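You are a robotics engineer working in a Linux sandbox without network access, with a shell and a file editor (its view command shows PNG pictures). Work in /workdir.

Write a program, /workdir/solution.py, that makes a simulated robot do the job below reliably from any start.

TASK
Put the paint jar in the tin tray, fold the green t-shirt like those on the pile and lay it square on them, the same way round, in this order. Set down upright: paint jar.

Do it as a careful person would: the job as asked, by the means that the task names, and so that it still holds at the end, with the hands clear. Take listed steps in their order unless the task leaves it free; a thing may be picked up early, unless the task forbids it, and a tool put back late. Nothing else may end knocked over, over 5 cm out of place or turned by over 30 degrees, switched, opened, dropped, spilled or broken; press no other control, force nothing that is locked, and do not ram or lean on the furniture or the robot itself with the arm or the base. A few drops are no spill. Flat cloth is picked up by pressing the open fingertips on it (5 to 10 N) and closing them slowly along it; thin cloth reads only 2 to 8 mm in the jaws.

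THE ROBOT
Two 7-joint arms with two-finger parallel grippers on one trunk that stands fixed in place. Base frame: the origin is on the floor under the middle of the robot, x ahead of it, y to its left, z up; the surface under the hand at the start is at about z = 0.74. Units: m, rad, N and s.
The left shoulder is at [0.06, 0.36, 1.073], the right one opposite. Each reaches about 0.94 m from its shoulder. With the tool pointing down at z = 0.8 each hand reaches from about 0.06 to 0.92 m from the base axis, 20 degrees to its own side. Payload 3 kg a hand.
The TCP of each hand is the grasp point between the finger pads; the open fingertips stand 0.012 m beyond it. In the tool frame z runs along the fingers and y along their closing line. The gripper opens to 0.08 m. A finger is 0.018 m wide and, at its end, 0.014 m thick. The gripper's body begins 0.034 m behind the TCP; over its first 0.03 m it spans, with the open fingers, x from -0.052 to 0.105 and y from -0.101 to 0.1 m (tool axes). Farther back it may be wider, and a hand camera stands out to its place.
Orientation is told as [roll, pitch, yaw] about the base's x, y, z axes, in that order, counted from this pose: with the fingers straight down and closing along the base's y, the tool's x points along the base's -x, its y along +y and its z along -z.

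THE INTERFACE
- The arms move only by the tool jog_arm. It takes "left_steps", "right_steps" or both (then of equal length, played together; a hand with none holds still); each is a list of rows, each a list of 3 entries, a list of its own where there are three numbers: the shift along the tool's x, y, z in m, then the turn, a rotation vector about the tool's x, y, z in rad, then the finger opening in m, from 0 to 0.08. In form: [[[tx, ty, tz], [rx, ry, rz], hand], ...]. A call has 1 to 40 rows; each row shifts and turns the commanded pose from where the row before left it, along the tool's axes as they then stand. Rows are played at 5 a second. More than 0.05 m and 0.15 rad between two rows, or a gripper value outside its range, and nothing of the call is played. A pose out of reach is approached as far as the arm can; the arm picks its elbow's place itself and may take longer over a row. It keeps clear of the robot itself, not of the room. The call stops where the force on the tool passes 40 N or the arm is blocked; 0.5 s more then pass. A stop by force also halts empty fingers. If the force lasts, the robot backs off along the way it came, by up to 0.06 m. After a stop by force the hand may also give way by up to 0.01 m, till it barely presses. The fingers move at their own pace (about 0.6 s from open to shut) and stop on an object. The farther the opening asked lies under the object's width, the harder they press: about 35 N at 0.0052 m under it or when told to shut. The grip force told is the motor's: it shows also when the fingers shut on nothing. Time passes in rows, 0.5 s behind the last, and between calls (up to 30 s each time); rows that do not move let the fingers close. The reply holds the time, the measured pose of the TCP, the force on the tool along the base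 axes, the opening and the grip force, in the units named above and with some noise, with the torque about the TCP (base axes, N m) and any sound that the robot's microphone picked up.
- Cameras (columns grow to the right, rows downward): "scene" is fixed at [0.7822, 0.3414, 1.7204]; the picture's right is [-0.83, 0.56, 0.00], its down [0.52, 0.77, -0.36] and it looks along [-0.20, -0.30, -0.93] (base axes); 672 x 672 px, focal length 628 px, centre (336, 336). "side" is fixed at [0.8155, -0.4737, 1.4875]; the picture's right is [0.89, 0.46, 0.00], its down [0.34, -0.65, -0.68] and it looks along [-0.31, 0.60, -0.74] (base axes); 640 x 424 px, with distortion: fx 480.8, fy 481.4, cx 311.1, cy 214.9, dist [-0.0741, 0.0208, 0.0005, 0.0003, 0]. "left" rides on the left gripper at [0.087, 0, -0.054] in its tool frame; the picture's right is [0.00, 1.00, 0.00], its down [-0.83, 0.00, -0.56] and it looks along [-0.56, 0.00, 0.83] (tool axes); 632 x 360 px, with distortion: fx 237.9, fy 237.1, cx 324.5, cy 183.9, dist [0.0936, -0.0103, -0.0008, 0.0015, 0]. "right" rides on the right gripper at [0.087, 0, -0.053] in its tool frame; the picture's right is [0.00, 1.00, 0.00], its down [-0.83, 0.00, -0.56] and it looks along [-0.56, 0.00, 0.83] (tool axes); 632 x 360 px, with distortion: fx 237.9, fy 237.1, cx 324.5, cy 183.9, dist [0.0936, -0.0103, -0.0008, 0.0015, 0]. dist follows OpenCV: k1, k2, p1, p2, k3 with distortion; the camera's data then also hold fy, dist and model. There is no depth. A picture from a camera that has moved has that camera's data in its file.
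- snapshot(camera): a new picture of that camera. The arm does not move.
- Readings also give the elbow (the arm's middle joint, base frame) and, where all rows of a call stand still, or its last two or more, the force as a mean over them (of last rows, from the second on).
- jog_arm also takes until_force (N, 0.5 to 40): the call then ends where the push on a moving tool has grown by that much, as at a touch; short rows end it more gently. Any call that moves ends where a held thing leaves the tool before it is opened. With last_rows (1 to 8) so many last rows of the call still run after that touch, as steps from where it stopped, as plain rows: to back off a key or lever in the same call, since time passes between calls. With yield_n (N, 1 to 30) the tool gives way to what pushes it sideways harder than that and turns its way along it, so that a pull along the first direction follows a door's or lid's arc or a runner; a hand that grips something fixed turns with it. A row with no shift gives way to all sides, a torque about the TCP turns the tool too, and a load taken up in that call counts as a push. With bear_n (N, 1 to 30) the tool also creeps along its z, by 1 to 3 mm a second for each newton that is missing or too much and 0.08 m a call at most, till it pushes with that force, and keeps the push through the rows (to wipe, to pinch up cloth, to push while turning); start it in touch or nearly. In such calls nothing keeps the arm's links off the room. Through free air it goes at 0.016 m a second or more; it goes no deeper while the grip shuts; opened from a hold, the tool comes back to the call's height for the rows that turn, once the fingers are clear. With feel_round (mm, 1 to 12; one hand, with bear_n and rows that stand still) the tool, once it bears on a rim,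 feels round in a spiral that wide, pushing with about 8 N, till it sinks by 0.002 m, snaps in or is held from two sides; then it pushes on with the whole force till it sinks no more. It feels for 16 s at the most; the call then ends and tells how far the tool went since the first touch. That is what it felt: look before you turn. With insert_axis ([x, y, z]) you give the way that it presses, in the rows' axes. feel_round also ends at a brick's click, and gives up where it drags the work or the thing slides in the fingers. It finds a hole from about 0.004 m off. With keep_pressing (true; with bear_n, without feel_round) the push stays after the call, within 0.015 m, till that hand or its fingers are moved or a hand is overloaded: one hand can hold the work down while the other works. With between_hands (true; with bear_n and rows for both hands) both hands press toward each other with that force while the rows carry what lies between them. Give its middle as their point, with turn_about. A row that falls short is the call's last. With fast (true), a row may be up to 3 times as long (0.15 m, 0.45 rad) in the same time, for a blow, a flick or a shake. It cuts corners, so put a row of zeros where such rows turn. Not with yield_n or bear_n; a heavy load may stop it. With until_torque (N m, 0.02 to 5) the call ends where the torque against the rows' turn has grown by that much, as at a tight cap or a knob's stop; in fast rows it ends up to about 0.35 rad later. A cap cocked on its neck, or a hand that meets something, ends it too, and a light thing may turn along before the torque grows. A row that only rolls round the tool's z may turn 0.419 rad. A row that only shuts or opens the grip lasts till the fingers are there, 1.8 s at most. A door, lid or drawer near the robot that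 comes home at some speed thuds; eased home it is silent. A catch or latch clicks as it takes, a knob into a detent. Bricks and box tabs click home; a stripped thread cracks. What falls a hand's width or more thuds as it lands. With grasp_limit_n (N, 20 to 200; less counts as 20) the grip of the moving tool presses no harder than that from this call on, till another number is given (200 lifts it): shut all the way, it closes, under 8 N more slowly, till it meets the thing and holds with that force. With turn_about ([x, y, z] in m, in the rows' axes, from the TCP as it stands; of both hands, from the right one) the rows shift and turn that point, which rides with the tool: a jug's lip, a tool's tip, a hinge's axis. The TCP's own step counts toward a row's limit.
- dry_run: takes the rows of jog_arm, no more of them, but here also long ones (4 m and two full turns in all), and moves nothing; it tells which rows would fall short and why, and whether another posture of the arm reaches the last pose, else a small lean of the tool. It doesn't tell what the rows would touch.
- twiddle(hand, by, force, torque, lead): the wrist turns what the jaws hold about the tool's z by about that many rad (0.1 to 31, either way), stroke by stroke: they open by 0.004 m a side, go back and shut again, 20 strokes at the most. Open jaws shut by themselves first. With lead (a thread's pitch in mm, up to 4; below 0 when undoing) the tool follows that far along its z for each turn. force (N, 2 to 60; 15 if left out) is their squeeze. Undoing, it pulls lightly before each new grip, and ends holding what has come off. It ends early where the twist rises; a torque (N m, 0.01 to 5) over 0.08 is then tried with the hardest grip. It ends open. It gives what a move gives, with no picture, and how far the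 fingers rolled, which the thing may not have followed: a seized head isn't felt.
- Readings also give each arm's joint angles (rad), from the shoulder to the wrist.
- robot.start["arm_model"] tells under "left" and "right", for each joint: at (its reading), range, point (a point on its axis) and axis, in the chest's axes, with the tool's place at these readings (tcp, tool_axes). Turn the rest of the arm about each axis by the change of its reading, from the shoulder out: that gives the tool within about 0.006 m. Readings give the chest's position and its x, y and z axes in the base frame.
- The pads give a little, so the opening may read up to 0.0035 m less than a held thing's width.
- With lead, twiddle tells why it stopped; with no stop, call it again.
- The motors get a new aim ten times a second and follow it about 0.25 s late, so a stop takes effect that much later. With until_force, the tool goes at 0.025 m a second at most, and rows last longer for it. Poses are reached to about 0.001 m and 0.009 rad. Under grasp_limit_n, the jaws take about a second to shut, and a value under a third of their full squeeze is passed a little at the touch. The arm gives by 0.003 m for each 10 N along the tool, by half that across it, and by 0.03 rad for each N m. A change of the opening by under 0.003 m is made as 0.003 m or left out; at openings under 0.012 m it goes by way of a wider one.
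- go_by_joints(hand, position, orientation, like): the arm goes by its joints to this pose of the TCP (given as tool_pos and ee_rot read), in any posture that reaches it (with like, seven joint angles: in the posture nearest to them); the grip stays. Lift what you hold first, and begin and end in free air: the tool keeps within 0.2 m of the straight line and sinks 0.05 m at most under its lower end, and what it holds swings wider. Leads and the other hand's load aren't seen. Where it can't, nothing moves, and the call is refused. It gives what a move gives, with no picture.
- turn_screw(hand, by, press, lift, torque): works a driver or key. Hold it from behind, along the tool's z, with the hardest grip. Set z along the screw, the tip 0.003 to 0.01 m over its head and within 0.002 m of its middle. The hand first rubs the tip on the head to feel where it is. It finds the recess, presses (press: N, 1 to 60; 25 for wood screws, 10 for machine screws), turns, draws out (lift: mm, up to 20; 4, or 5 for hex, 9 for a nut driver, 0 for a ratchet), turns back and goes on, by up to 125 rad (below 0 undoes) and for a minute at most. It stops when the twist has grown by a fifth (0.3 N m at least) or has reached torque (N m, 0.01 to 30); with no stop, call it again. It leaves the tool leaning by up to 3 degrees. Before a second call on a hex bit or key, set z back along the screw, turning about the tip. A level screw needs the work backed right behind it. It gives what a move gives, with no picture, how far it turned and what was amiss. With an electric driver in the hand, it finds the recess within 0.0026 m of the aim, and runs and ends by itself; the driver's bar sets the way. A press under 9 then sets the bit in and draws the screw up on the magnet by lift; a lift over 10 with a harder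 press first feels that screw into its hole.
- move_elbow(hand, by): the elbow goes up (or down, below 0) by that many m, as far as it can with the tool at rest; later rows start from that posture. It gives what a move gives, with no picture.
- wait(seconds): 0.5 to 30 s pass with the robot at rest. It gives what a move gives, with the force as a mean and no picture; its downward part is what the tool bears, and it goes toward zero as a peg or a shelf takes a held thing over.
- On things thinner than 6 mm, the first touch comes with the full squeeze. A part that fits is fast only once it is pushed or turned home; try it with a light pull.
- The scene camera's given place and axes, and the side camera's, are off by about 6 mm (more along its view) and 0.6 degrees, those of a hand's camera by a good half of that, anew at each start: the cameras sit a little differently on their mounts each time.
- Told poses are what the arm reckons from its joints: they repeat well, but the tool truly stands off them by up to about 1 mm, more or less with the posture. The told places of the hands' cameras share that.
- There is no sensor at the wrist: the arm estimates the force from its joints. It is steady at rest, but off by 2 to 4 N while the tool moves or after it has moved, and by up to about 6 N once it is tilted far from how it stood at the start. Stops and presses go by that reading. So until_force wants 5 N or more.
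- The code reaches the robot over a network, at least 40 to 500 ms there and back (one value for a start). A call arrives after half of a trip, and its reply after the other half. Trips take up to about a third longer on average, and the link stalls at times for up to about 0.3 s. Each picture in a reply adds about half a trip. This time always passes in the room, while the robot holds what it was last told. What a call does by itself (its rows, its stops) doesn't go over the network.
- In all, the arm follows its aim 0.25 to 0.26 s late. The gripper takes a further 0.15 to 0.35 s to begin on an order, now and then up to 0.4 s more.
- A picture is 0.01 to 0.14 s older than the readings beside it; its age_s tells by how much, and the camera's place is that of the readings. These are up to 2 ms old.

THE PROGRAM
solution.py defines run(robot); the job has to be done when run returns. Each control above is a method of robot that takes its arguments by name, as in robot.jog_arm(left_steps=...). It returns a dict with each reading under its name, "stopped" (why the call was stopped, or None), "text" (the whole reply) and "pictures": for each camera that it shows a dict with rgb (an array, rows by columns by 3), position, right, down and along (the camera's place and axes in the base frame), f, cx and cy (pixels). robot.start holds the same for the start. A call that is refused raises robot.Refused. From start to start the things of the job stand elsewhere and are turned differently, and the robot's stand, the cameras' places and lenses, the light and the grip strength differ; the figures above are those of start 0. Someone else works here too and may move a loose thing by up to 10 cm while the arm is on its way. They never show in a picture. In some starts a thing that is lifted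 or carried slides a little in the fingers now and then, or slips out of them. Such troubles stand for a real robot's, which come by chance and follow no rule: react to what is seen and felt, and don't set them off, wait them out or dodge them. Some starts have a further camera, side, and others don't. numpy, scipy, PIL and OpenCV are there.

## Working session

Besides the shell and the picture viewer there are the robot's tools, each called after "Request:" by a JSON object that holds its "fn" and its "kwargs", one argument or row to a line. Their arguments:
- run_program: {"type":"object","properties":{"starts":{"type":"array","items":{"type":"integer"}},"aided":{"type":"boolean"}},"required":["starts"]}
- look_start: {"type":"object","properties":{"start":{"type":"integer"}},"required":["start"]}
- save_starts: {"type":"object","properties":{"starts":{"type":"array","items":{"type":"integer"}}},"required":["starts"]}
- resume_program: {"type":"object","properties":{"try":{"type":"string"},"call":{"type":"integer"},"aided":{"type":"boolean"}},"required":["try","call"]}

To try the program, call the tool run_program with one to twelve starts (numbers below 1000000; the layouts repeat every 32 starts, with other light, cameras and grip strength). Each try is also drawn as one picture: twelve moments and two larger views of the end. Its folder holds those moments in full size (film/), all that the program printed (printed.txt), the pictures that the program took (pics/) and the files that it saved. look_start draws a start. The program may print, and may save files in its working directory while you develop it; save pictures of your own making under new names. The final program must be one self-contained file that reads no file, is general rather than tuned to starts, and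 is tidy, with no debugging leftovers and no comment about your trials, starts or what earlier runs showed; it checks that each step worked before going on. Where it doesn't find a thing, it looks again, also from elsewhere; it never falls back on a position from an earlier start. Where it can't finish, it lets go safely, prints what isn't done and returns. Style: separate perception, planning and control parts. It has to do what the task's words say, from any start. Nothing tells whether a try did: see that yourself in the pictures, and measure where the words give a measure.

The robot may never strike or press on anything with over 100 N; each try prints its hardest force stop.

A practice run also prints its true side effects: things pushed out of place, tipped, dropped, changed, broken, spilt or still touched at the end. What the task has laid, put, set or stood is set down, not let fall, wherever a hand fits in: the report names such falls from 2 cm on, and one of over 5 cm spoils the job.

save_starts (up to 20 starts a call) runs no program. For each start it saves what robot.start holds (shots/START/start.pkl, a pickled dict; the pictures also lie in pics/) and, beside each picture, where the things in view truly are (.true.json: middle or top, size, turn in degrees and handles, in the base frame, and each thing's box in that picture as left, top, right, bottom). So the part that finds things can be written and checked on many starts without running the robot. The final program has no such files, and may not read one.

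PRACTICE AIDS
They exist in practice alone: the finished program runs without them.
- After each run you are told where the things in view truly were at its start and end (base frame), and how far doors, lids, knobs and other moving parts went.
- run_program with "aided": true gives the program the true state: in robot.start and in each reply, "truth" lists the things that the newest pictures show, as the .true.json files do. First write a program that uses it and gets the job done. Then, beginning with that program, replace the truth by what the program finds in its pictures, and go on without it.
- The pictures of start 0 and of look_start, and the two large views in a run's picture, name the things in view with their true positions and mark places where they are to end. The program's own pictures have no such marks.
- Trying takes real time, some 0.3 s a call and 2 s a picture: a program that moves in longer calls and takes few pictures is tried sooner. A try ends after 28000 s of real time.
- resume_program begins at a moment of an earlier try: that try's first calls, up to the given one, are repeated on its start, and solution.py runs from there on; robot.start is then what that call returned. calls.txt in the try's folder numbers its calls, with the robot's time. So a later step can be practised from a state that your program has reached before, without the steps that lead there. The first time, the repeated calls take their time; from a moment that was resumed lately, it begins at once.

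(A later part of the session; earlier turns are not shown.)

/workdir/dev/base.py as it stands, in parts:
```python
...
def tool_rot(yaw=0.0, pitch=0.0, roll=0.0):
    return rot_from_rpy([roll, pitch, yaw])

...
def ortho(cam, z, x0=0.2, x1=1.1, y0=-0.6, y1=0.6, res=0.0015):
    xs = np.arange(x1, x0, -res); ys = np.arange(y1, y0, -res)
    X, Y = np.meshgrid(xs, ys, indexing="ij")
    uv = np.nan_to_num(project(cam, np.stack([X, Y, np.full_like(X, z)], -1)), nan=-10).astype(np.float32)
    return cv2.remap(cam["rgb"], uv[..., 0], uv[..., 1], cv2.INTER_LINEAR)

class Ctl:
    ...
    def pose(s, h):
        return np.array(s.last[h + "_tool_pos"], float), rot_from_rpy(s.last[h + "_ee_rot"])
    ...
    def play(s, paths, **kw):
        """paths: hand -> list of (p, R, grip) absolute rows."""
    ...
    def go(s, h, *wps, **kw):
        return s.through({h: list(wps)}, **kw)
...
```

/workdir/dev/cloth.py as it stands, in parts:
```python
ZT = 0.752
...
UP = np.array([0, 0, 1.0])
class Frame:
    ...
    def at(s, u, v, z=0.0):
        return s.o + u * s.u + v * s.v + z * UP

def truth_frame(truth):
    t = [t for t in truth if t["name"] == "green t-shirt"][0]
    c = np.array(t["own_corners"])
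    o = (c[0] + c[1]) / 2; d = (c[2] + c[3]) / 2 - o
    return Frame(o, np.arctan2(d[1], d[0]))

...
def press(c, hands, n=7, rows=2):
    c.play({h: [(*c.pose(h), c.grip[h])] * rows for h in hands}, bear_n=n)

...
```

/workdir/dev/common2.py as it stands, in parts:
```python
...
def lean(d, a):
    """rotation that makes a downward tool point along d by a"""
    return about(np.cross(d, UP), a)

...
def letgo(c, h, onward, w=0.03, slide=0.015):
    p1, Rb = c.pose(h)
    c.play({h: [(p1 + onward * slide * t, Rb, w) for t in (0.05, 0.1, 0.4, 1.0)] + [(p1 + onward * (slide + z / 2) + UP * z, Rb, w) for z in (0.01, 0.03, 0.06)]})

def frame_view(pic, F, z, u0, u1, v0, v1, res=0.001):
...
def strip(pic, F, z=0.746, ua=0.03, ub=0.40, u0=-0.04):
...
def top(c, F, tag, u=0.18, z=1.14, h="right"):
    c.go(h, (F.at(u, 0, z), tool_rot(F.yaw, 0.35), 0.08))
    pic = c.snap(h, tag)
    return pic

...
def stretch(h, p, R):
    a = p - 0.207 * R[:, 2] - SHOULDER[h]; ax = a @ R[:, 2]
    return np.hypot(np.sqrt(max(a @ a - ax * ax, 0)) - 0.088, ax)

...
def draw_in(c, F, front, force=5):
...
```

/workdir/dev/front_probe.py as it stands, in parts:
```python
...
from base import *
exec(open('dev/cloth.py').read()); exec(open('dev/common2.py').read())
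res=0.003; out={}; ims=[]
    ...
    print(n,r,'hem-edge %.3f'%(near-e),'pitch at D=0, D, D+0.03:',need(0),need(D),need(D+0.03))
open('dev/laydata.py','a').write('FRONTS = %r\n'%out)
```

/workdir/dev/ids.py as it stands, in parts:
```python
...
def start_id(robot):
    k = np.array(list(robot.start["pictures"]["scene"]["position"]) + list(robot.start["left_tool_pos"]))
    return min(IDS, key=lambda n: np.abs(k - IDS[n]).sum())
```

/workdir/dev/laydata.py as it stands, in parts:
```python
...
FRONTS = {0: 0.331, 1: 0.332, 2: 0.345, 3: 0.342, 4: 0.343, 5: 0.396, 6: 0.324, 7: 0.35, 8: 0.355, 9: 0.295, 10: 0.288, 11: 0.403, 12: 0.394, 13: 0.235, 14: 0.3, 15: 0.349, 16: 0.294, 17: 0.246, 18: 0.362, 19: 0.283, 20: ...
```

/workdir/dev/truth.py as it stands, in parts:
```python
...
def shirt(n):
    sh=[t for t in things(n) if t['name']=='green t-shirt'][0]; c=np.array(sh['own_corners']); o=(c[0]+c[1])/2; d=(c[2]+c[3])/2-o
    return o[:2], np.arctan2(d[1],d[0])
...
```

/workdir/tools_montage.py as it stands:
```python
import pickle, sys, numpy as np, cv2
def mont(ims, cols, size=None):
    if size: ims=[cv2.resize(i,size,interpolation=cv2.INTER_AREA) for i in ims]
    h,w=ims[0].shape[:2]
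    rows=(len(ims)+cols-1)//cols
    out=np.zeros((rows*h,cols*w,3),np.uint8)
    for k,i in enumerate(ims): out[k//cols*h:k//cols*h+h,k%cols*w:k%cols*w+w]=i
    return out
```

View /workdir/tmp/a.png

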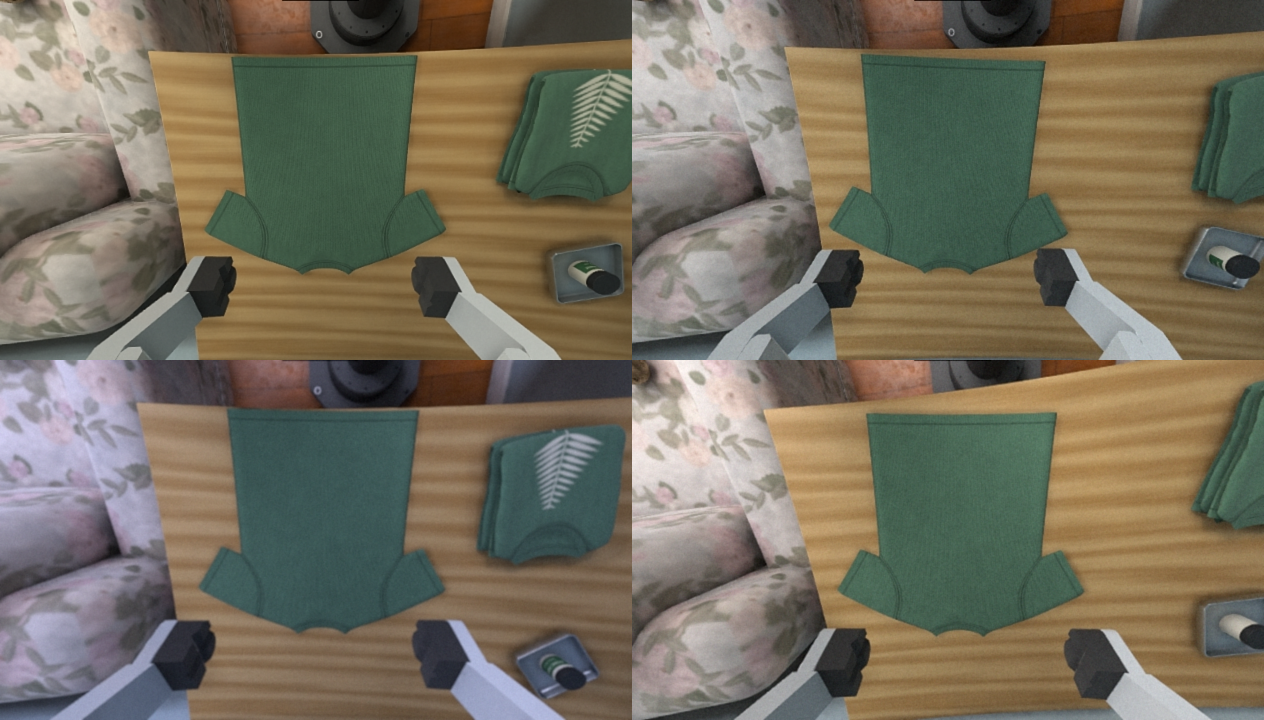

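View /workdir/runs/020_start2/film.png

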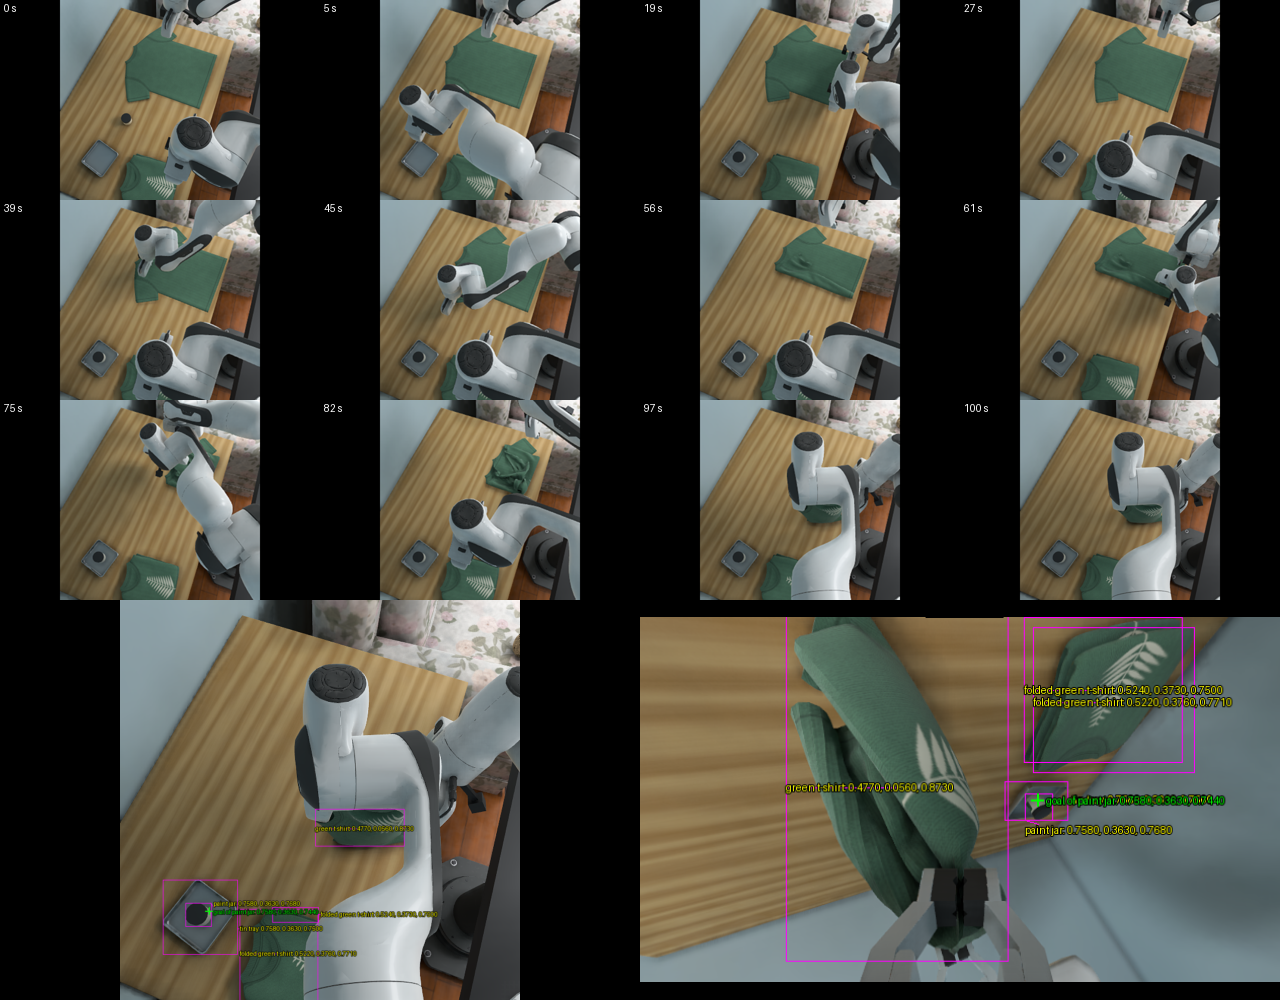

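```bash
cd /workdir && python3 - <<'EOF'
import sys; sys.path.insert(0,'dev')
import pickle, cv2, numpy as np
from base import *
from tools_montage import mont
# plane sweep between the right hand camera's pictures and the scene camera to get the armchair's height
ims=[]
for n in (2,0):
    s=pickle.load(open(f'shots/{n}/start.pkl','rb'))['pictures']
    a=s['right']; b,_=pickle.load(open(f'runs/020_start{n}/strip0.pkl','rb')); c,_=pickle.load(open(f'runs/020_start{n}/strip.pkl','rb'))
    res=0.003; box=(0.25,1.1,-0.8,-0.35); zs=np.arange(0.5,1.0,0.01); sc=[]
    def g(p,z):
        im=ortho(p,z,*box,res).astype(np.float32).mean(-1); return im-cv2.GaussianBlur(im,(0,0),4), im>0
    for z in zs:
        (A,ma),(B,mb)=g(a,z),g(b,z); f=lambda x:cv2.GaussianBlur(x,(0,0),6)
        sc.append(f(A*B)/np.sqrt(f(A*A)*f(B*B)+1)*(ma&mb))
    sc=np.array(sc); Z=zs[sc.argmax(0)]; ok=sc.max(0)>0.6
    v=cv2.applyColorMap(((Z-0.5)/0.5*255).astype(np.uint8),cv2.COLORMAP_JET)*ok[...,None]
    ims+= [cv2.resize(v.astype(np.uint8),None,fx=2,fy=2), cv2.resize(ortho(b,0.74,*box,res)[...,::-1],None,fx=2,fy=2)]
    for x in np.arange(0.9,0.3,-0.05):
        i=int((1.1-x)/res); print(n,round(x,2),[round(float(Z[i,j]),2) if ok[i,j] else None for j in [int((-0.35-y)/res) for y in (-0.48,-0.5,-0.52,-0.54,-0.56,-0.6,-0.65,-0.7)]])
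cv2.imwrite('tmp/a.png',mont(ims,4))
EOF
```

```text
2 0.9 [None, None, None, None, None, None, None, None]
2 0.85 [None, None, None, None, None, None, None, None]
2 0.8 [None, None, None, None, None, None, None, None]
2 0.75 [None, None, None, None, 0.78, None, None, None]
2 0.7 [0.73, 0.72, 0.72, 0.78, 0.69, None, None, None]
2 0.65 [None, None, None, None, None, 0.62, 0.59, 0.59]
2 0.6 [0.67, None, None, None, None, 0.62, 0.6, 0.59]
2 0.55 [None, None, None, None, None, None, None, None]
2 0.5 [None, None, None, None, None, None, None, None]
2 0.45 [None, None, None, None, None, None, None, None]
2 0.4 [None, None, None, None, None, None, None, None]
2 0.35 [None, None, None, None, None, None, None, None]
2 0.3 [None, None, None, None, None, None, None, None]
0 0.9 [None, None, None, None, None, None, None, None]
0 0.85 [None, None, None, None, None, None, None, None]
0 0.8 [None, None, None, None, None, None, None, None]
0 0.75 [0.74, 0.73, 0.73, 0.77, 0.76, None, None, None]
0 0.7 [0.74, 0.73, None, None, None, None, None, None]
0 0.65 [0.73, None, None, None, None, 0.61, 0.6, 0.59]
0 0.6 [None, None, None, None, None, None, None, None]
0 0.55 [None, None, None, None, None, None, None, None]
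0 0.5 [None, None, None, None, None, None, None, None]
0 0.45 [None, None, None, None, None, None, None, None]
0 0.4 [None, None, None, None, None, None, None, None]
0 0.35 [None, None, None, None, None, None, None, None]
0 0.3 [None, None, None, None, None, None, None, None]
```

View /workdir/tmp/a.png

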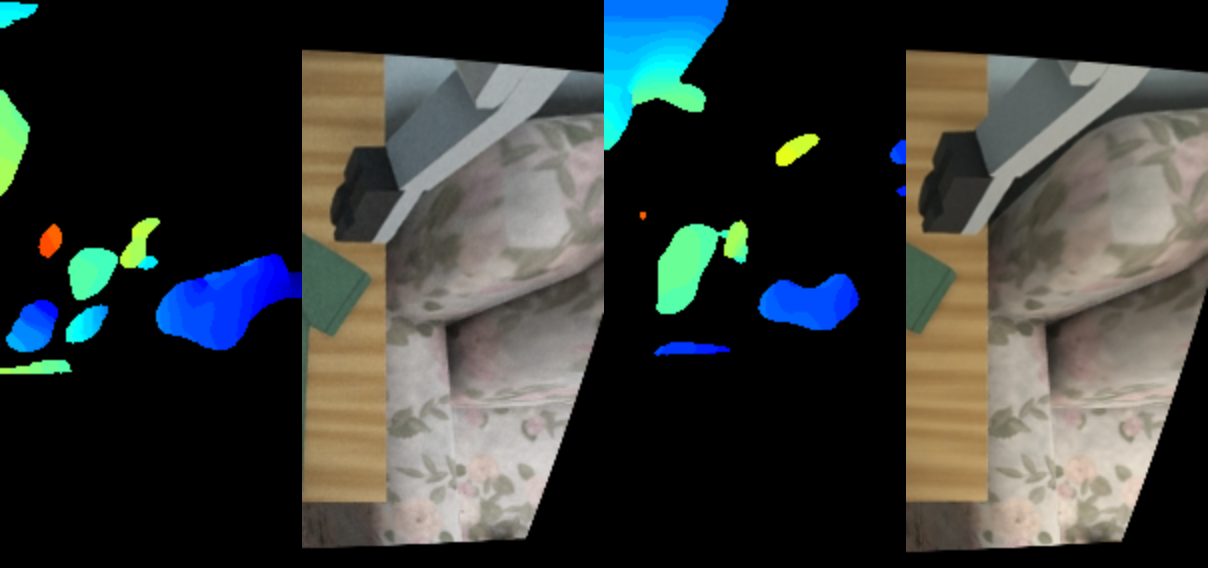

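```bash
cd /workdir && cat > dev/right_probe.py <<'EOF'
import sys; sys.path.insert(0,'dev')
import pickle, numpy as np, cv2, truth as T
from base import *
exec(open('dev/cloth.py').read())
from tools_montage import mont
res=0.002; out={}; ims=[]
for n in range(32):
    s=pickle.load(open(f'shots/{n}/start.pkl','rb')); o,yaw=T.shirt(n); F=Frame(o,yaw); tip=F.at(0.346,-0.2525); r=[]
    for k in ('scene','right'):
        im=ortho(s['pictures'][k],0.74,o[0]+0.03,o[0]+0.45,-0.7,tip[1]-0.003,res).astype(float)+3
        R,G,B=im[...,0],im[...,1],im[...,2]
        wood=((R-B)/(R+B)>0.15)&((R-G)/(R-B+1e-3)<0.55)&(R>G)
        ys=np.arange(tip[1]-0.003,-0.7,-res)
        f=wood.sum(0).astype(float); d=f[:-4]-f[4:]; i=np.argmax(d)
        r.append((round(float(ys[i+2]),3),int(d[i])))
    e=r[1][0] if r[1][1]>60 else r[0][0]; out[n]=e
    print(n,r,'tip %.3f room %.3f'%(tip[1],tip[1]-e), end=' | ' if n%2==0 else '\n')
    if n in (2,0,16,12,20,22,23,26): ims.append(s['pictures']['right']['rgb'][:, :400, ::-1].copy()); cv2.putText(ims[-1],str(n),(5,20),0,0.6,(0,255,255),2)
open('dev/laydata.py','a').write('RIGHTS = %r\n'%out)
cv2.imwrite('tmp/a.png',mont(ims,4))
EOF
python3 dev/right_probe.py
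```

```text
0 [(-0.465, 134), (-0.473, 163)] tip -0.420 room 0.053 | 1 [(-0.483, 30), (-0.481, 166)] tip -0.412 room 0.069
2 [(-0.464, 143), (-0.472, 159)] tip -0.437 room 0.035 | 3 [(-0.437, 0), (-0.477, 151)] tip -0.430 room 0.047
4 [(-0.368, 72), (-0.376, 143)] tip -0.329 room 0.047 | 5 [(-0.462, 194), (-0.47, 199)] tip -0.403 room 0.067
6 [(-0.487, 53), (-0.473, 187)] tip -0.392 room 0.081 | 7 [(-0.412, 146), (-0.484, 211)] tip -0.405 room 0.079
8 [(-0.471, 57), (-0.481, 171)] tip -0.400 room 0.081 | 9 [(-0.428, 51), (-0.422, 111)] tip -0.347 room 0.075
10 [(-0.432, 107), (-0.422, 163)] tip -0.327 room 0.095 | 11 [(-0.46, 101), (-0.478, 182)] tip -0.435 room 0.043
12 [(-0.48, 58), (-0.474, 155)] tip -0.439 room 0.035 | 13 [(-0.482, 78), (-0.48, 99)] tip -0.355 room 0.125
14 [(-0.396, 18), (-0.468, 144)] tip -0.385 room 0.083 | 15 [(-0.424, 0), (-0.472, 164)] tip -0.417 room 0.055
16 [(-0.481, 87), (-0.477, 167)] tip -0.440 room 0.037 | 17 [(-0.484, 65), (-0.478, 132)] tip -0.407 room 0.071
18 [(-0.409, 0), (-0.423, 181)] tip -0.402 room 0.021 | 19 [(-0.474, 122), (-0.466, 187)] tip -0.351 room 0.115
20 [(-0.48, 167), (-0.484, 171)] tip -0.431 room 0.053 | 21 [(-0.466, 178), (-0.476, 188)] tip -0.413 room 0.063
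22 [(-0.469, 166), (-0.481, 109)] tip -0.428 room 0.053 | 23 [(-0.475, 90), (-0.481, 209)] tip -0.414 room 0.067
24 [(-0.458, 88), (-0.474, 152)] tip -0.349 room 0.125 | 25 [(-0.473, 60), (-0.473, 115)] tip -0.394 room 0.079
26 [(-0.485, 189), (-0.473, 210)] tip -0.432 room 0.041 | 27 [(-0.384, 151), (-0.374, 144)] tip -0.327 room 0.047
28 [(-0.479, 67), (-0.463, 96)] tip -0.428 room 0.035 | 29 [(-0.469, 136), (-0.473, 191)] tip -0.422 room 0.051
30 [(-0.482, 130), (-0.478, 147)] tip -0.403 room 0.075 | 31 [(-0.477, 136), (-0.475, 149)] tip -0.396 room 0.079
```

View /workdir/tmp/a.png

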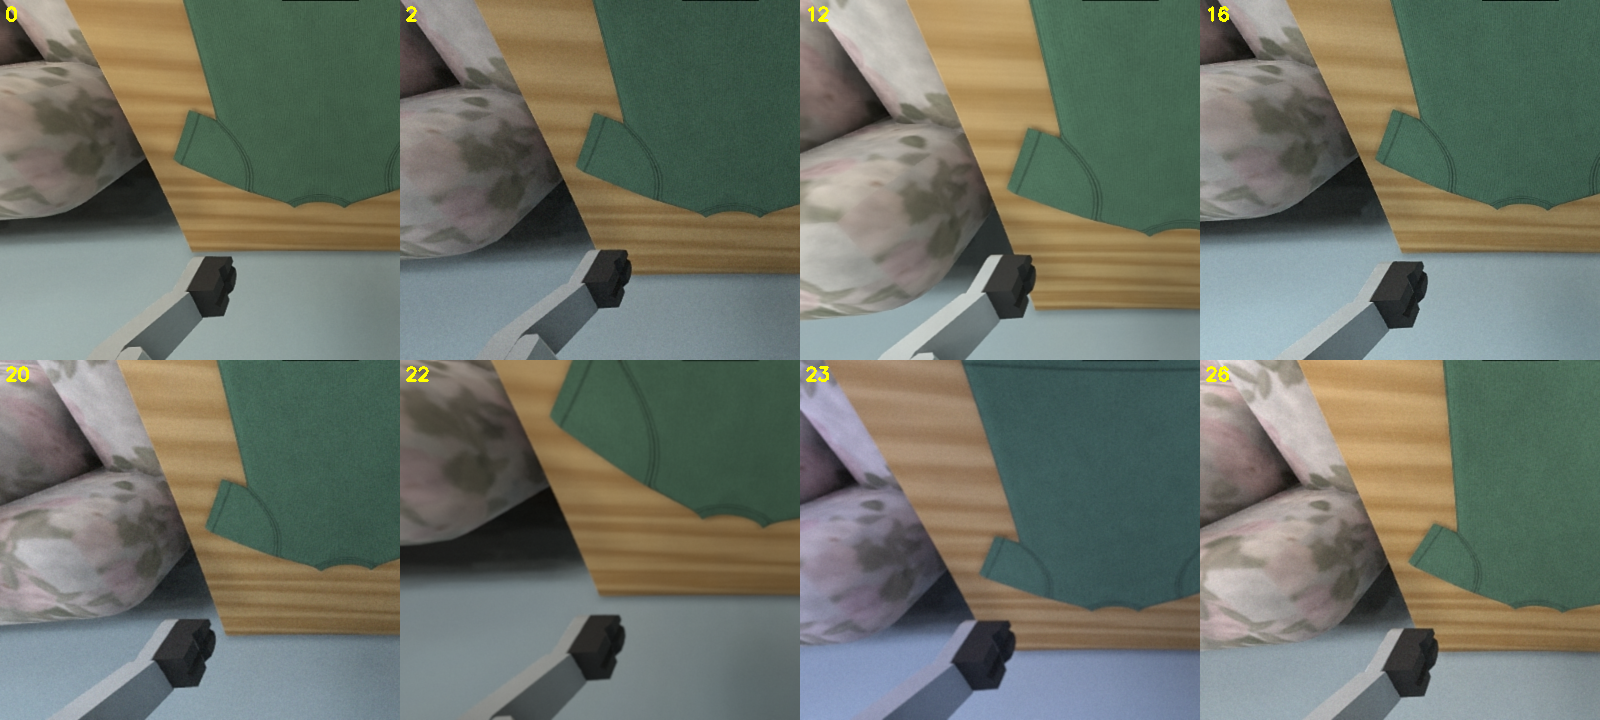

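```bash
cd /workdir && cat >> dev/common2.py <<'EOF'

def need_pitch(F, lim=0.70, at=(0.33, 0.205)):
    for a in np.arange(0, 0.41, 0.02):
        if stretch("right", F.at(*at, 0.755), lean(F.u, a) @ tool_rot(F.yaw)) < lim: return a
    return 1.0

def fold2(c, F, sgn, uc=0.33, vc=0.185, w=0.04, roll0=0.0, roll1=0.15, hend=0.016, vf=0.098, hk=0.5, du=0.016, bu=-0.01, n=12, pitch=0.0, force=7):
    h = "right"; inward = -sgn * F.v
    rot = lambda t: lean(inward, roll0 - (roll0 + roll1) * t) @ lean(F.u, pitch * (1 - t)) @ tool_rot(F.yaw)
    p = F.at(uc, sgn * (vc + w / 2), ZT + 0.005) - F.u * 0.003 * np.sin(pitch) + UP * 0.009 * np.sin(abs(pitch))
    c.go(h, (p + 0.05 * UP, rot(0), w), (p,))
    f0 = c.last[h + "_wrist_force"][2]
    press(c, [h], n=force, rows=4)
    z1, f1 = c.pose(h)[0][2], c.last[h + "_wrist_force"][2]
    p, R = c.pose(h)
    c.play({h: [(p + inward * w / 2 * t, R, 0.0) for t in (0.1, 0.5, 1.0, 1.0)]}, bear_n=force)
    w0 = c.last[h + "_width"]
    p0, _ = c.pose(h)
    r = vc - vf
    p1 = F.at(uc + du, sgn * (vf - r), ZT + hend + 0.005 * (sgn > 0))
    rows = []
    for k in range(1, n + 1):
        a = np.pi * k / n; t = (1 - np.cos(a)) / 2; b = np.sin(a)
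        rows.append((p0 + t * (p1 - p0) + UP * hk * r * b + F.u * bu * b, rot(k / n), 0.0))
    c.play({h: rows})
    w1 = c.last[h + "_width"]
    letgo(c, h, inward)
    return "F0 %.1f z %.4f F %.1f z %.4f w %.4f %.4f" % (f0, z1, f1, p0[2], w0, w1)

def edges(pic, F):
    m, us, vs = frame_view(pic, F, 0.746, -0.04, 0.5, -0.27, 0.27)
    return [[round(float(f(vs[m[int((u + 0.04) * 1000)]])), 3) for u in (0.02, 0.15, 0.28, 0.39)] for f in (np.max, np.min)]
EOF
cat > dev/e18.py <<'EOF'

VAR = {0: {}, 2: dict(hk=0.33), 23: dict(hk=0.75), 26: dict(du=0.008), 3: dict(du=0.026), 12: dict(uc=0.315, w=0.035), 15: dict(vc=0.2, w=0.03, uc=0.335), 29: dict(bu=0.0), 11: dict(bu=0.01), 5: {}, 27: dict(force=10), 4: dict(vc=0.17, w=0.05)}
def run(robot):
    c = Ctl(robot); truth = robot.start["truth"]; n = start_id(robot)
    F = truth_frame(truth); v = VAR[n]
    F = draw_in(c, F, FRONTS[n % 32]); pitch = min(0.4, need_pitch(F))
    pickle.dump((F.o, F.yaw, F.o, F.yaw), open("frame.pkl", "wb"))
    print(v, "pitch %.2f" % pitch)
    for sgn in (-1, 1): print(fold2(c, F, sgn, pitch=pitch * (sgn > 0), **v))
    print(edges(top(c, F, "strip"), F))
EOF
cat dev/base.py dev/cloth.py dev/ids.py dev/laydata.py dev/common2.py dev/e18.py > solution.py && python3 -c "import solution"
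```

```text
(no output)
```

Request:
{"fn": "run_program", "kwargs": {
  "starts": [0,2,3,4,5,11,12,15,23,26,27,29],
  "aided": true
}}

```text
start 0: the program ran to its end; ended at 36 s after 18 calls; force stops 0; side effects: none; picture: runs/021_start0/film.png
truly, at the start (base frame, m): paint jar middle [0.762, 0.219, 0.764], turned -107.0 degrees; tin tray top [0.775, 0.363, 0.744], turned -75.0 degrees; green t-shirt middle [0.687, -0.167, 0.742], its own corners (two of the hem, then the upper outer ends) [[0.455, -0.332, 0.742], [0.456, 0.001, 0.742], [0.803, 0.085, 0.743], [0.801, -0.42, 0.743]], the middle of its top edge [0.89, -0.168, 0.742], 100% lying open; folded green t-shirt middle [0.506, 0.278, 0.771], turned -92.0 degrees; folded green t-shirt middle [0.504, 0.267, 0.75], turned -94.0 degrees; tin tray middle [0.775, 0.363, 0.75], turned -75.0 degrees
truly, at the end (base frame, m): paint jar middle [0.762, 0.219, 0.764], turned -107.0 degrees; tin tray top [0.775, 0.363, 0.744], turned -75.0 degrees; green t-shirt middle [0.637, -0.172, 0.748], its own corners (two of the hem, then the upper outer ends) [[0.414, -0.216, 0.746], [0.42, -0.1, 0.747], [0.764, -0.139, 0.758], [0.76, -0.219, 0.757]], the middle of its top edge [0.834, -0.181, 0.742], 51% lying open; folded green t-shirt middle [0.506, 0.278, 0.771], turned -92.0 degrees; folded green t-shirt middle [0.504, 0.267, 0.75], turned -94.0 degrees; tin tray middle [0.775, 0.363, 0.75], turned -75.0 degrees
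drawn 0.060 room 0.112 went 0.056 -0.001 -0.03
{} pitch 0.02
SHORT right 19.9 [ 0.7438 -0.1865  0.7629] [ 0.74537973 -0.18744877  0.768     ] [0.36, 0.941, -0.106, 1.443, -0.079, 0.817, 0.384]
F0 0.1 z 0.7542 F 7.1 z 0.7544 w 0.0042 0.0040
F0 -0.8 z 0.7541 F 7.6 z 0.7543 w 0.0039 0.0038
[[0.073, 0.08, 0.086, 0.094], [-0.075, -0.082, -0.087, -0.098]]

start 2: the program ran to its end; ended at 26 s after 12 calls; force stops 0; side effects: none; picture: runs/021_start2/film.png
truly, at the start (base frame, m): paint jar middle [0.718, 0.163, 0.764], turned 61.0 degrees; tin tray top [0.758, 0.363, 0.744], turned -104.0 degrees; green t-shirt middle [0.644, -0.183, 0.742], its own corners (two of the hem, then the upper outer ends) [[0.411, -0.347, 0.742], [0.414, -0.014, 0.742], [0.762, 0.068, 0.743], [0.756, -0.437, 0.743]], the middle of its top edge [0.847, -0.185, 0.742], 100% lying open; folded green t-shirt middle [0.522, 0.376, 0.771], turned -82.0 degrees; folded green t-shirt middle [0.524, 0.373, 0.75], turned -84.0 degrees; tin tray middle [0.758, 0.363, 0.75], turned -104.0 degrees
truly, at the end (base frame, m): paint jar middle [0.718, 0.163, 0.764], turned 61.0 degrees; tin tray top [0.758, 0.363, 0.744], turned -104.0 degrees; green t-shirt middle [0.651, -0.185, 0.747], its own corners (two of the hem, then the upper outer ends) [[0.423, -0.202, 0.747], [0.433, -0.111, 0.746], [0.774, -0.148, 0.758], [0.775, -0.243, 0.754]], the middle of its top edge [0.848, -0.188, 0.742], 52% lying open; folded green t-shirt middle [0.522, 0.376, 0.771], turned -82.0 degrees; folded green t-shirt middle [0.524, 0.373, 0.75], turned -84.0 degrees; tin tray middle [0.758, 0.363, 0.75], turned -104.0 degrees
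{'hk': 0.33} pitch 0.04
F0 -0.1 z 0.7550 F 7.1 z 0.7551 w 0.0038 0.0038
F0 1.7 z 0.7553 F 6.0 z 0.7553 w 0.0038 0.0038
[[0.071, 0.078, 0.081, 0.087], [-0.09, -0.093, -0.095, -0.104]]

start 3: the program ran to its end; ended at 27 s after 12 calls; force stops 0; side effects: none; picture: runs/021_start3/film.png
truly, at the start (base frame, m): paint jar middle [0.785, 0.201, 0.764], turned 78.0 degrees; tin tray top [0.752, 0.381, 0.744], turned -112.0 degrees; green t-shirt middle [0.645, -0.192, 0.742], its own corners (two of the hem, then the upper outer ends) [[0.434, -0.384, 0.742], [0.396, -0.054, 0.742], [0.73, 0.071, 0.743], [0.788, -0.43, 0.743]], the middle of its top edge [0.846, -0.169, 0.742], 100% lying open; folded green t-shirt middle [0.518, 0.344, 0.771], turned -99.0 degrees; folded green t-shirt middle [0.514, 0.331, 0.75], turned -102.0 degrees; tin tray middle [0.752, 0.381, 0.75], turned -112.0 degrees
truly, at the end (base frame, m): paint jar middle [0.785, 0.201, 0.764], turned 78.0 degrees; tin tray top [0.752, 0.381, 0.744], turned -112.0 degrees; green t-shirt middle [0.658, -0.194, 0.748], its own corners (two of the hem, then the upper outer ends) [[0.445, -0.269, 0.751], [0.434, -0.16, 0.754], [0.786, -0.151, 0.756], [0.79, -0.23, 0.752]], the middle of its top edge [0.85, -0.181, 0.742], 49% lying open; folded green t-shirt middle [0.518, 0.344, 0.771], turned -99.0 degrees; folded green t-shirt middle [0.514, 0.331, 0.75], turned -102.0 degrees; tin tray middle [0.752, 0.381, 0.75], turned -112.0 degrees
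{'du': 0.026} pitch 0.00
F0 1.2 z 0.7552 F 6.4 z 0.7554 w 0.0036 0.0035
F0 0.5 z 0.7553 F 7.3 z 0.7554 w 0.0040 0.0035
[[0.061, 0.072, 0.083, 0.096], [-0.065, -0.08, -0.092, -0.107]]

start 4: the program ran to its end; ended at 23 s after 12 calls; force stops 0; side effects: none; picture: runs/021_start4/film.png
truly, at the start (base frame, m): paint jar middle [0.697, 0.277, 0.764], turned -109.0 degrees; tin tray top [0.767, 0.484, 0.744], turned -104.0 degrees; green t-shirt middle [0.614, -0.089, 0.742], its own corners (two of the hem, then the upper outer ends) [[0.4, -0.278, 0.742], [0.367, 0.054, 0.742], [0.704, 0.173, 0.743], [0.753, -0.329, 0.743]], the middle of its top edge [0.816, -0.07, 0.742], 100% lying open; folded green t-shirt middle [0.498, 0.408, 0.771], turned -90.0 degrees; folded green t-shirt middle [0.496, 0.399, 0.75], turned -93.0 degrees
truly, at the end (base frame, m): paint jar middle [0.697, 0.277, 0.764], turned -109.0 degrees; tin tray top [0.767, 0.484, 0.744], turned -104.0 degrees; green t-shirt middle [0.624, -0.09, 0.747], its own corners (two of the hem, then the upper outer ends) [[0.402, -0.16, 0.747], [0.399, -0.049, 0.746], [0.733, -0.014, 0.752], [0.756, -0.136, 0.752]], the middle of its top edge [0.819, -0.063, 0.742], 53% lying open; folded green t-shirt middle [0.498, 0.408, 0.771], turned -90.0 degrees; folded green t-shirt middle [0.496, 0.399, 0.75], turned -93.0 degrees
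{'vc': 0.17, 'w': 0.05} pitch 0.12
F0 0.9 z 0.7546 F 6.5 z 0.7548 w 0.0104 0.0041
SHORT right 18.2 [ 0.7236 -0.0534  0.7684] [ 0.72528196 -0.05219119  0.773     ] [0.29, 0.969, 0.152, 1.405, 0.03, 0.735, 0.26]
F0 0.7 z 0.7555 F 7.1 z 0.7554 w 0.0037 0.0037
[[0.081, 0.087, 0.093, 0.101], [-0.097, -0.094, -0.089, -0.092]]

start 5: the program ran to its end; ended at 35 s after 18 calls; force stops 0; side effects: none; picture: runs/021_start5/film.png
truly, at the start (base frame, m): paint jar middle [0.752, 0.16, 0.764], turned 116.0 degrees; tin tray top [0.812, 0.373, 0.744], turned -120.0 degrees; green t-shirt middle [0.717, -0.141, 0.742], its own corners (two of the hem, then the upper outer ends) [[0.47, -0.282, 0.742], [0.504, 0.049, 0.742], [0.857, 0.099, 0.743], [0.805, -0.403, 0.743]], the middle of its top edge [0.919, -0.161, 0.742], 100% lying open; folded green t-shirt middle [0.568, 0.3, 0.771], turned -79.0 degrees; folded green t-shirt middle [0.57, 0.298, 0.75], turned -81.0 degrees
truly, at the end (base frame, m): paint jar middle [0.753, 0.162, 0.764], turned 108.0 degrees; tin tray top [0.812, 0.373, 0.744], turned -120.0 degrees; green t-shirt middle [0.671, -0.106, 0.745], its own corners (two of the hem, then the upper outer ends) [[0.444, -0.169, 0.746], [0.452, 0.053, 0.743], [0.805, 0.104, 0.742], [0.786, -0.21, 0.755]], the middle of its top edge [0.866, -0.155, 0.742], 78% lying open; folded green t-shirt middle [0.568, 0.3, 0.771], turned -79.0 degrees; folded green t-shirt middle [0.57, 0.298, 0.75], turned -81.0 degrees; tin tray middle [0.812, 0.373, 0.75], turned -120.0 degrees
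drawn 0.070 room 0.062 went 0.052 -0.0 0.0
{} pitch 0.40
F0 2.1 z 0.7548 F 7.7 z 0.7548 w 0.0043 0.0043
F0 2.5 z 0.7604 F 5.5 z 0.7600 w 0.0000 0.0000
[[0.158, 0.16, 0.219, 0.167], [-0.073, -0.081, -0.086, -0.097]]

start 11: the program ran to its end; ended at 42 s after 18 calls; force stops 0; side effects: none; picture: runs/021_start11/film.png
truly, at the start (base frame, m): paint jar middle [0.64, 0.182, 0.764], turned 101.0 degrees; tin tray top [0.83, 0.35, 0.744], turned -85.0 degrees; green t-shirt middle [0.701, -0.177, 0.742], its own corners (two of the hem, then the upper outer ends) [[0.46, -0.329, 0.742], [0.48, 0.003, 0.742], [0.83, 0.069, 0.743], [0.801, -0.435, 0.743]], the middle of its top edge [0.904, -0.188, 0.742], 100% lying open; folded green t-shirt middle [0.567, 0.358, 0.771], turned -99.0 degrees; folded green t-shirt middle [0.564, 0.345, 0.75], turned -102.0 degrees; tin tray middle [0.83, 0.35, 0.75], turned -85.0 degrees
truly, at the end (base frame, m): paint jar middle [0.64, 0.182, 0.764], turned 101.0 degrees; tin tray top [0.83, 0.35, 0.744], turned -85.0 degrees; green t-shirt middle [0.666, -0.174, 0.748], its own corners (two of the hem, then the upper outer ends) [[0.471, -0.317, 0.742], [0.486, 0.001, 0.744], [0.789, -0.145, 0.756], [0.783, -0.241, 0.755]], the middle of its top edge [0.856, -0.186, 0.742], 61% lying open; folded green t-shirt middle [0.567, 0.358, 0.771], turned -99.0 degrees; folded green t-shirt middle [0.564, 0.345, 0.75], turned -102.0 degrees; tin tray middle [0.83, 0.35, 0.75], turned -85.0 degrees
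drawn 0.050 room 0.045 went 0.049 -0.0 -0.004
{'bu': 0.01} pitch 0.16
F0 1.6 z 0.7545 F 7.3 z 0.7546 w 0.0036 0.0036
F0 2.1 z 0.7559 F 3.7 z 0.7557 w 0.0039 0.0034
[[0.023, 0.13, 0.087, 0.093], [-0.083, -0.103, -0.092, -0.101]]

start 12: the program ran to its end; ended at 23 s after 12 calls; force stops 0; side effects: none; picture: runs/021_start12/film.png
truly, at the start (base frame, m): paint jar middle [0.801, 0.166, 0.764], turned 95.0 degrees; tin tray top [0.859, 0.311, 0.744], turned -101.0 degrees; green t-shirt middle [0.641, -0.193, 0.742], its own corners (two of the hem, then the upper outer ends) [[0.419, -0.371, 0.742], [0.401, -0.039, 0.742], [0.742, 0.065, 0.744], [0.769, -0.439, 0.743]], the middle of its top edge [0.844, -0.182, 0.742], 100% lying open; folded green t-shirt middle [0.572, 0.329, 0.771], turned -89.0 degrees; folded green t-shirt middle [0.571, 0.32, 0.75], turned -91.0 degrees
truly, at the end (base frame, m): paint jar middle [0.801, 0.166, 0.764], turned 95.0 degrees; tin tray top [0.859, 0.311, 0.744], turned -101.0 degrees; green t-shirt middle [0.646, -0.192, 0.748], its own corners (two of the hem, then the upper outer ends) [[0.429, -0.254, 0.746], [0.418, -0.153, 0.747], [0.738, -0.172, 0.756], [0.775, -0.248, 0.752]], the middle of its top edge [0.843, -0.187, 0.742], 53% lying open; folded green t-shirt middle [0.572, 0.329, 0.771], turned -89.0 degrees; folded green t-shirt middle [0.571, 0.32, 0.75], turned -91.0 degrees
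{'uc': 0.315, 'w': 0.035} pitch 0.00
F0 1.4 z 0.7547 F 6.6 z 0.7547 w 0.0033 0.0033
F0 0.5 z 0.7543 F 6.2 z 0.7546 w 0.0022 0.0019
[[0.092, 0.09, 0.092, 0.1], [-0.076, -0.086, -0.09, -0.101]]

start 15: the program ran to its end; ended at 36 s after 18 calls; force stops 0; side effects: none; picture: runs/021_start15/film.png
truly, at the start (base frame, m): paint jar middle [0.776, 0.197, 0.764], turned 40.0 degrees; tin tray top [0.821, 0.336, 0.744], turned -90.0 degrees; green t-shirt middle [0.646, -0.152, 0.742], its own corners (two of the hem, then the upper outer ends) [[0.394, -0.286, 0.742], [0.439, 0.044, 0.742], [0.793, 0.083, 0.743], [0.726, -0.417, 0.743]], the middle of its top edge [0.847, -0.179, 0.742], 100% lying open; folded green t-shirt middle [0.511, 0.311, 0.771], turned -91.0 degrees; folded green t-shirt middle [0.509, 0.301, 0.75], turned -93.0 degrees; tin tray middle [0.821, 0.336, 0.75], turned -90.0 degrees
truly, at the end (base frame, m): paint jar middle [0.776, 0.197, 0.764], turned 40.0 degrees; tin tray top [0.821, 0.336, 0.744], turned -90.0 degrees; green t-shirt middle [0.618, -0.15, 0.748], its own corners (two of the hem, then the upper outer ends) [[0.387, -0.17, 0.746], [0.404, -0.068, 0.745], [0.743, -0.156, 0.757], [0.717, -0.207, 0.754]], the middle of its top edge [0.814, -0.17, 0.742], 52% lying open; folded green t-shirt middle [0.511, 0.311, 0.771], turned -91.0 degrees; folded green t-shirt middle [0.509, 0.301, 0.75], turned -93.0 degrees; tin tray middle [0.821, 0.336, 0.75], turned -90.0 degrees
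drawn 0.035 room 0.034 went 0.033 0.001 0.008
{'vc': 0.2, 'w': 0.03, 'uc': 0.335} pitch 0.08
F0 -0.9 z 0.7542 F 6.7 z 0.7542 w 0.0023 0.0023
F0 -0.5 z 0.7546 F 7.6 z 0.7547 w 0.0038 0.0038
[[0.082, 0.084, 0.088, 0.09], [-0.083, -0.089, -0.089, -0.095]]

start 23: the program ran to its end; ended at 36 s after 18 calls; force stops 0; side effects: none; picture: runs/021_start23/film.png
truly, at the start (base frame, m): paint jar middle [0.707, 0.155, 0.764], turned -31.0 degrees; tin tray top [0.85, 0.328, 0.744], turned -54.0 degrees; green t-shirt middle [0.675, -0.161, 0.742], its own corners (two of the hem, then the upper outer ends) [[0.443, -0.327, 0.742], [0.444, 0.006, 0.742], [0.79, 0.091, 0.743], [0.789, -0.414, 0.743]], the middle of its top edge [0.878, -0.162, 0.742], 100% lying open; folded green t-shirt middle [0.506, 0.234, 0.771], turned -82.0 degrees; folded green t-shirt middle [0.508, 0.231, 0.75], turned -85.0 degrees; tin tray middle [0.85, 0.328, 0.75], turned -54.0 degrees
truly, at the end (base frame, m): paint jar middle [0.707, 0.155, 0.764], turned -31.0 degrees; tin tray top [0.85, 0.328, 0.744], turned -54.0 degrees; green t-shirt middle [0.632, -0.16, 0.748], its own corners (two of the hem, then the upper outer ends) [[0.409, -0.204, 0.746], [0.407, -0.106, 0.746], [0.758, -0.126, 0.758], [0.76, -0.199, 0.753]], the middle of its top edge [0.828, -0.16, 0.742], 51% lying open; folded green t-shirt middle [0.506, 0.234, 0.771], turned -82.0 degrees; folded green t-shirt middle [0.508, 0.231, 0.75], turned -85.0 degrees; tin tray middle [0.85, 0.328, 0.75], turned -54.0 degrees
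drawn 0.050 room 0.097 went 0.049 -0.001 -0.003
{'hk': 0.75} pitch 0.00
F0 -0.1 z 0.7545 F 6.5 z 0.7546 w 0.0042 0.0042
F0 1.3 z 0.7543 F 6.2 z 0.7545 w 0.0040 0.0033
[[0.072, 0.078, 0.084, 0.091], [-0.079, -0.088, -0.093, -0.102]]

start 26: the program ran to its end; ended at 26 s after 12 calls; force stops 0; side effects: none; picture: runs/021_start26/film.png
truly, at the start (base frame, m): paint jar middle [0.741, 0.125, 0.764], turned 115.0 degrees; tin tray top [0.786, 0.355, 0.744], turned -85.0 degrees; green t-shirt middle [0.622, -0.169, 0.742], its own corners (two of the hem, then the upper outer ends) [[0.374, -0.31, 0.742], [0.409, 0.021, 0.742], [0.763, 0.07, 0.743], [0.71, -0.432, 0.743]], the middle of its top edge [0.824, -0.19, 0.742], 100% lying open; folded green t-shirt middle [0.482, 0.374, 0.771], turned -99.0 degrees; folded green t-shirt middle [0.479, 0.36, 0.75], turned -101.0 degrees; tin tray middle [0.786, 0.355, 0.75], turned -85.0 degrees
truly, at the end (base frame, m): paint jar middle [0.741, 0.125, 0.764], turned 115.0 degrees; tin tray top [0.786, 0.355, 0.744], turned -85.0 degrees; green t-shirt middle [0.625, -0.172, 0.747], its own corners (two of the hem, then the upper outer ends) [[0.392, -0.228, 0.747], [0.409, -0.066, 0.746], [0.744, -0.147, 0.76], [0.736, -0.239, 0.759]], the middle of its top edge [0.823, -0.193, 0.742], 56% lying open; folded green t-shirt middle [0.482, 0.374, 0.771], turned -99.0 degrees; folded green t-shirt middle [0.479, 0.36, 0.75], turned -101.0 degrees; tin tray middle [0.786, 0.355, 0.75], turned -85.0 degrees
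{'du': 0.008} pitch 0.04
F0 -1.1 z 0.7549 F 7.0 z 0.7547 w 0.0041 0.0041
SHORT right 20.5 [ 0.7268 -0.1702  0.768 ] [ 0.72878142 -0.16912201  0.773     ] [0.159, 0.855, 0.112, 1.618, 0.101, 0.627, 0.258]
F0 -0.7 z 0.7550 F 6.9 z 0.7550 w 0.0041 0.0041
[[0.1, 0.099, 0.098, 0.099], [-0.093, -0.092, -0.09, -0.094]]

start 27: the program ran to its end; ended at 36 s after 18 calls; force stops 0; side effects: none; picture: runs/021_start27/film.png
truly, at the start (base frame, m): paint jar middle [0.711, 0.314, 0.764], turned 139.0 degrees; tin tray top [0.839, 0.388, 0.744], turned -116.0 degrees; green t-shirt middle [0.669, -0.074, 0.742], its own corners (two of the hem, then the upper outer ends) [[0.436, -0.239, 0.742], [0.439, 0.094, 0.742], [0.786, 0.178, 0.743], [0.782, -0.327, 0.743]], the middle of its top edge [0.872, -0.075, 0.742], 100% lying open; folded green t-shirt middle [0.576, 0.492, 0.771], turned -81.0 degrees; folded green t-shirt middle [0.578, 0.49, 0.75], turned -84.0 degrees; tin tray middle [0.839, 0.388, 0.75], turned -116.0 degrees
truly, at the end (base frame, m): paint jar middle [0.711, 0.314, 0.764], turned 139.0 degrees; tin tray top [0.839, 0.388, 0.744], turned -116.0 degrees; green t-shirt middle [0.631, -0.067, 0.748], its own corners (two of the hem, then the upper outer ends) [[0.411, -0.13, 0.746], [0.406, -0.003, 0.746], [0.742, -0.025, 0.761], [0.76, -0.122, 0.757]], the middle of its top edge [0.828, -0.061, 0.742], 52% lying open; folded green t-shirt middle [0.576, 0.492, 0.771], turned -81.0 degrees; folded green t-shirt middle [0.578, 0.49, 0.75], turned -84.0 degrees; tin tray middle [0.839, 0.388, 0.75], turned -116.0 degrees
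drawn 0.050 room 0.028 went 0.043 0.002 0.036
{'force': 10} pitch 0.36
SHORT right 20.0 [ 0.7379 -0.0746  0.7635] [ 0.74017443 -0.07501492  0.768     ] [0.511, 1.049, -0.124, 1.232, -0.033, 0.932, 0.433]
F0 3.0 z 0.7542 F 8.5 z 0.7540 w 0.0041 0.0041
SHORT right 30.0 [ 0.7379 -0.055   0.767 ] [ 0.73950807 -0.05302501  0.773     ] [0.333, 1.005, 0.089, 1.326, 0.091, 0.77, 0.293]
F0 1.1 z 0.7560 F 8.5 z 0.7561 w 0.0038 0.0038
[[0.084, 0.09, 0.091, 0.094], [-0.076, -0.083, -0.089, -0.098]]

start 29: the program ran to its end; ended at 42 s after 18 calls; force stops 0; side effects: none; picture: runs/021_start29/film.png
truly, at the start (base frame, m): paint jar middle [0.724, 0.197, 0.764], turned -137.0 degrees; tin tray top [0.811, 0.34, 0.744], turned -79.0 degrees; green t-shirt middle [0.668, -0.168, 0.742], its own corners (two of the hem, then the upper outer ends) [[0.435, -0.333, 0.742], [0.438, 0.0, 0.742], [0.785, 0.083, 0.743], [0.781, -0.422, 0.743]], the middle of its top edge [0.871, -0.17, 0.742], 100% lying open; folded green t-shirt middle [0.568, 0.385, 0.771], turned -78.0 degrees; folded green t-shirt middle [0.57, 0.383, 0.75], turned -81.0 degrees; tin tray middle [0.811, 0.34, 0.75], turned -79.0 degrees
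truly, at the end (base frame, m): paint jar middle [0.724, 0.197, 0.764], turned -137.0 degrees; tin tray top [0.811, 0.34, 0.744], turned -79.0 degrees; green t-shirt middle [0.641, -0.167, 0.748], its own corners (two of the hem, then the upper outer ends) [[0.417, -0.227, 0.747], [0.416, -0.112, 0.746], [0.767, -0.13, 0.756], [0.765, -0.223, 0.753]], the middle of its top edge [0.837, -0.168, 0.742], 51% lying open; folded green t-shirt middle [0.568, 0.385, 0.771], turned -78.0 degrees; folded green t-shirt middle [0.57, 0.383, 0.75], turned -81.0 degrees; tin tray middle [0.811, 0.34, 0.75], turned -79.0 degrees
drawn 0.035 room 0.033 went 0.034 -0.001 0.001
{'bu': 0.0} pitch 0.02
F0 1.8 z 0.7551 F 7.5 z 0.7551 w 0.0039 0.0031
F0 2.4 z 0.7553 F 5.2 z 0.7552 w 0.0039 0.0039
[[0.081, 0.087, 0.093, 0.101], [-0.075, -0.082, -0.086, -0.095]]
```

```bash
cd /workdir && python3 vh.py last strip
```

```text
(no output)
```

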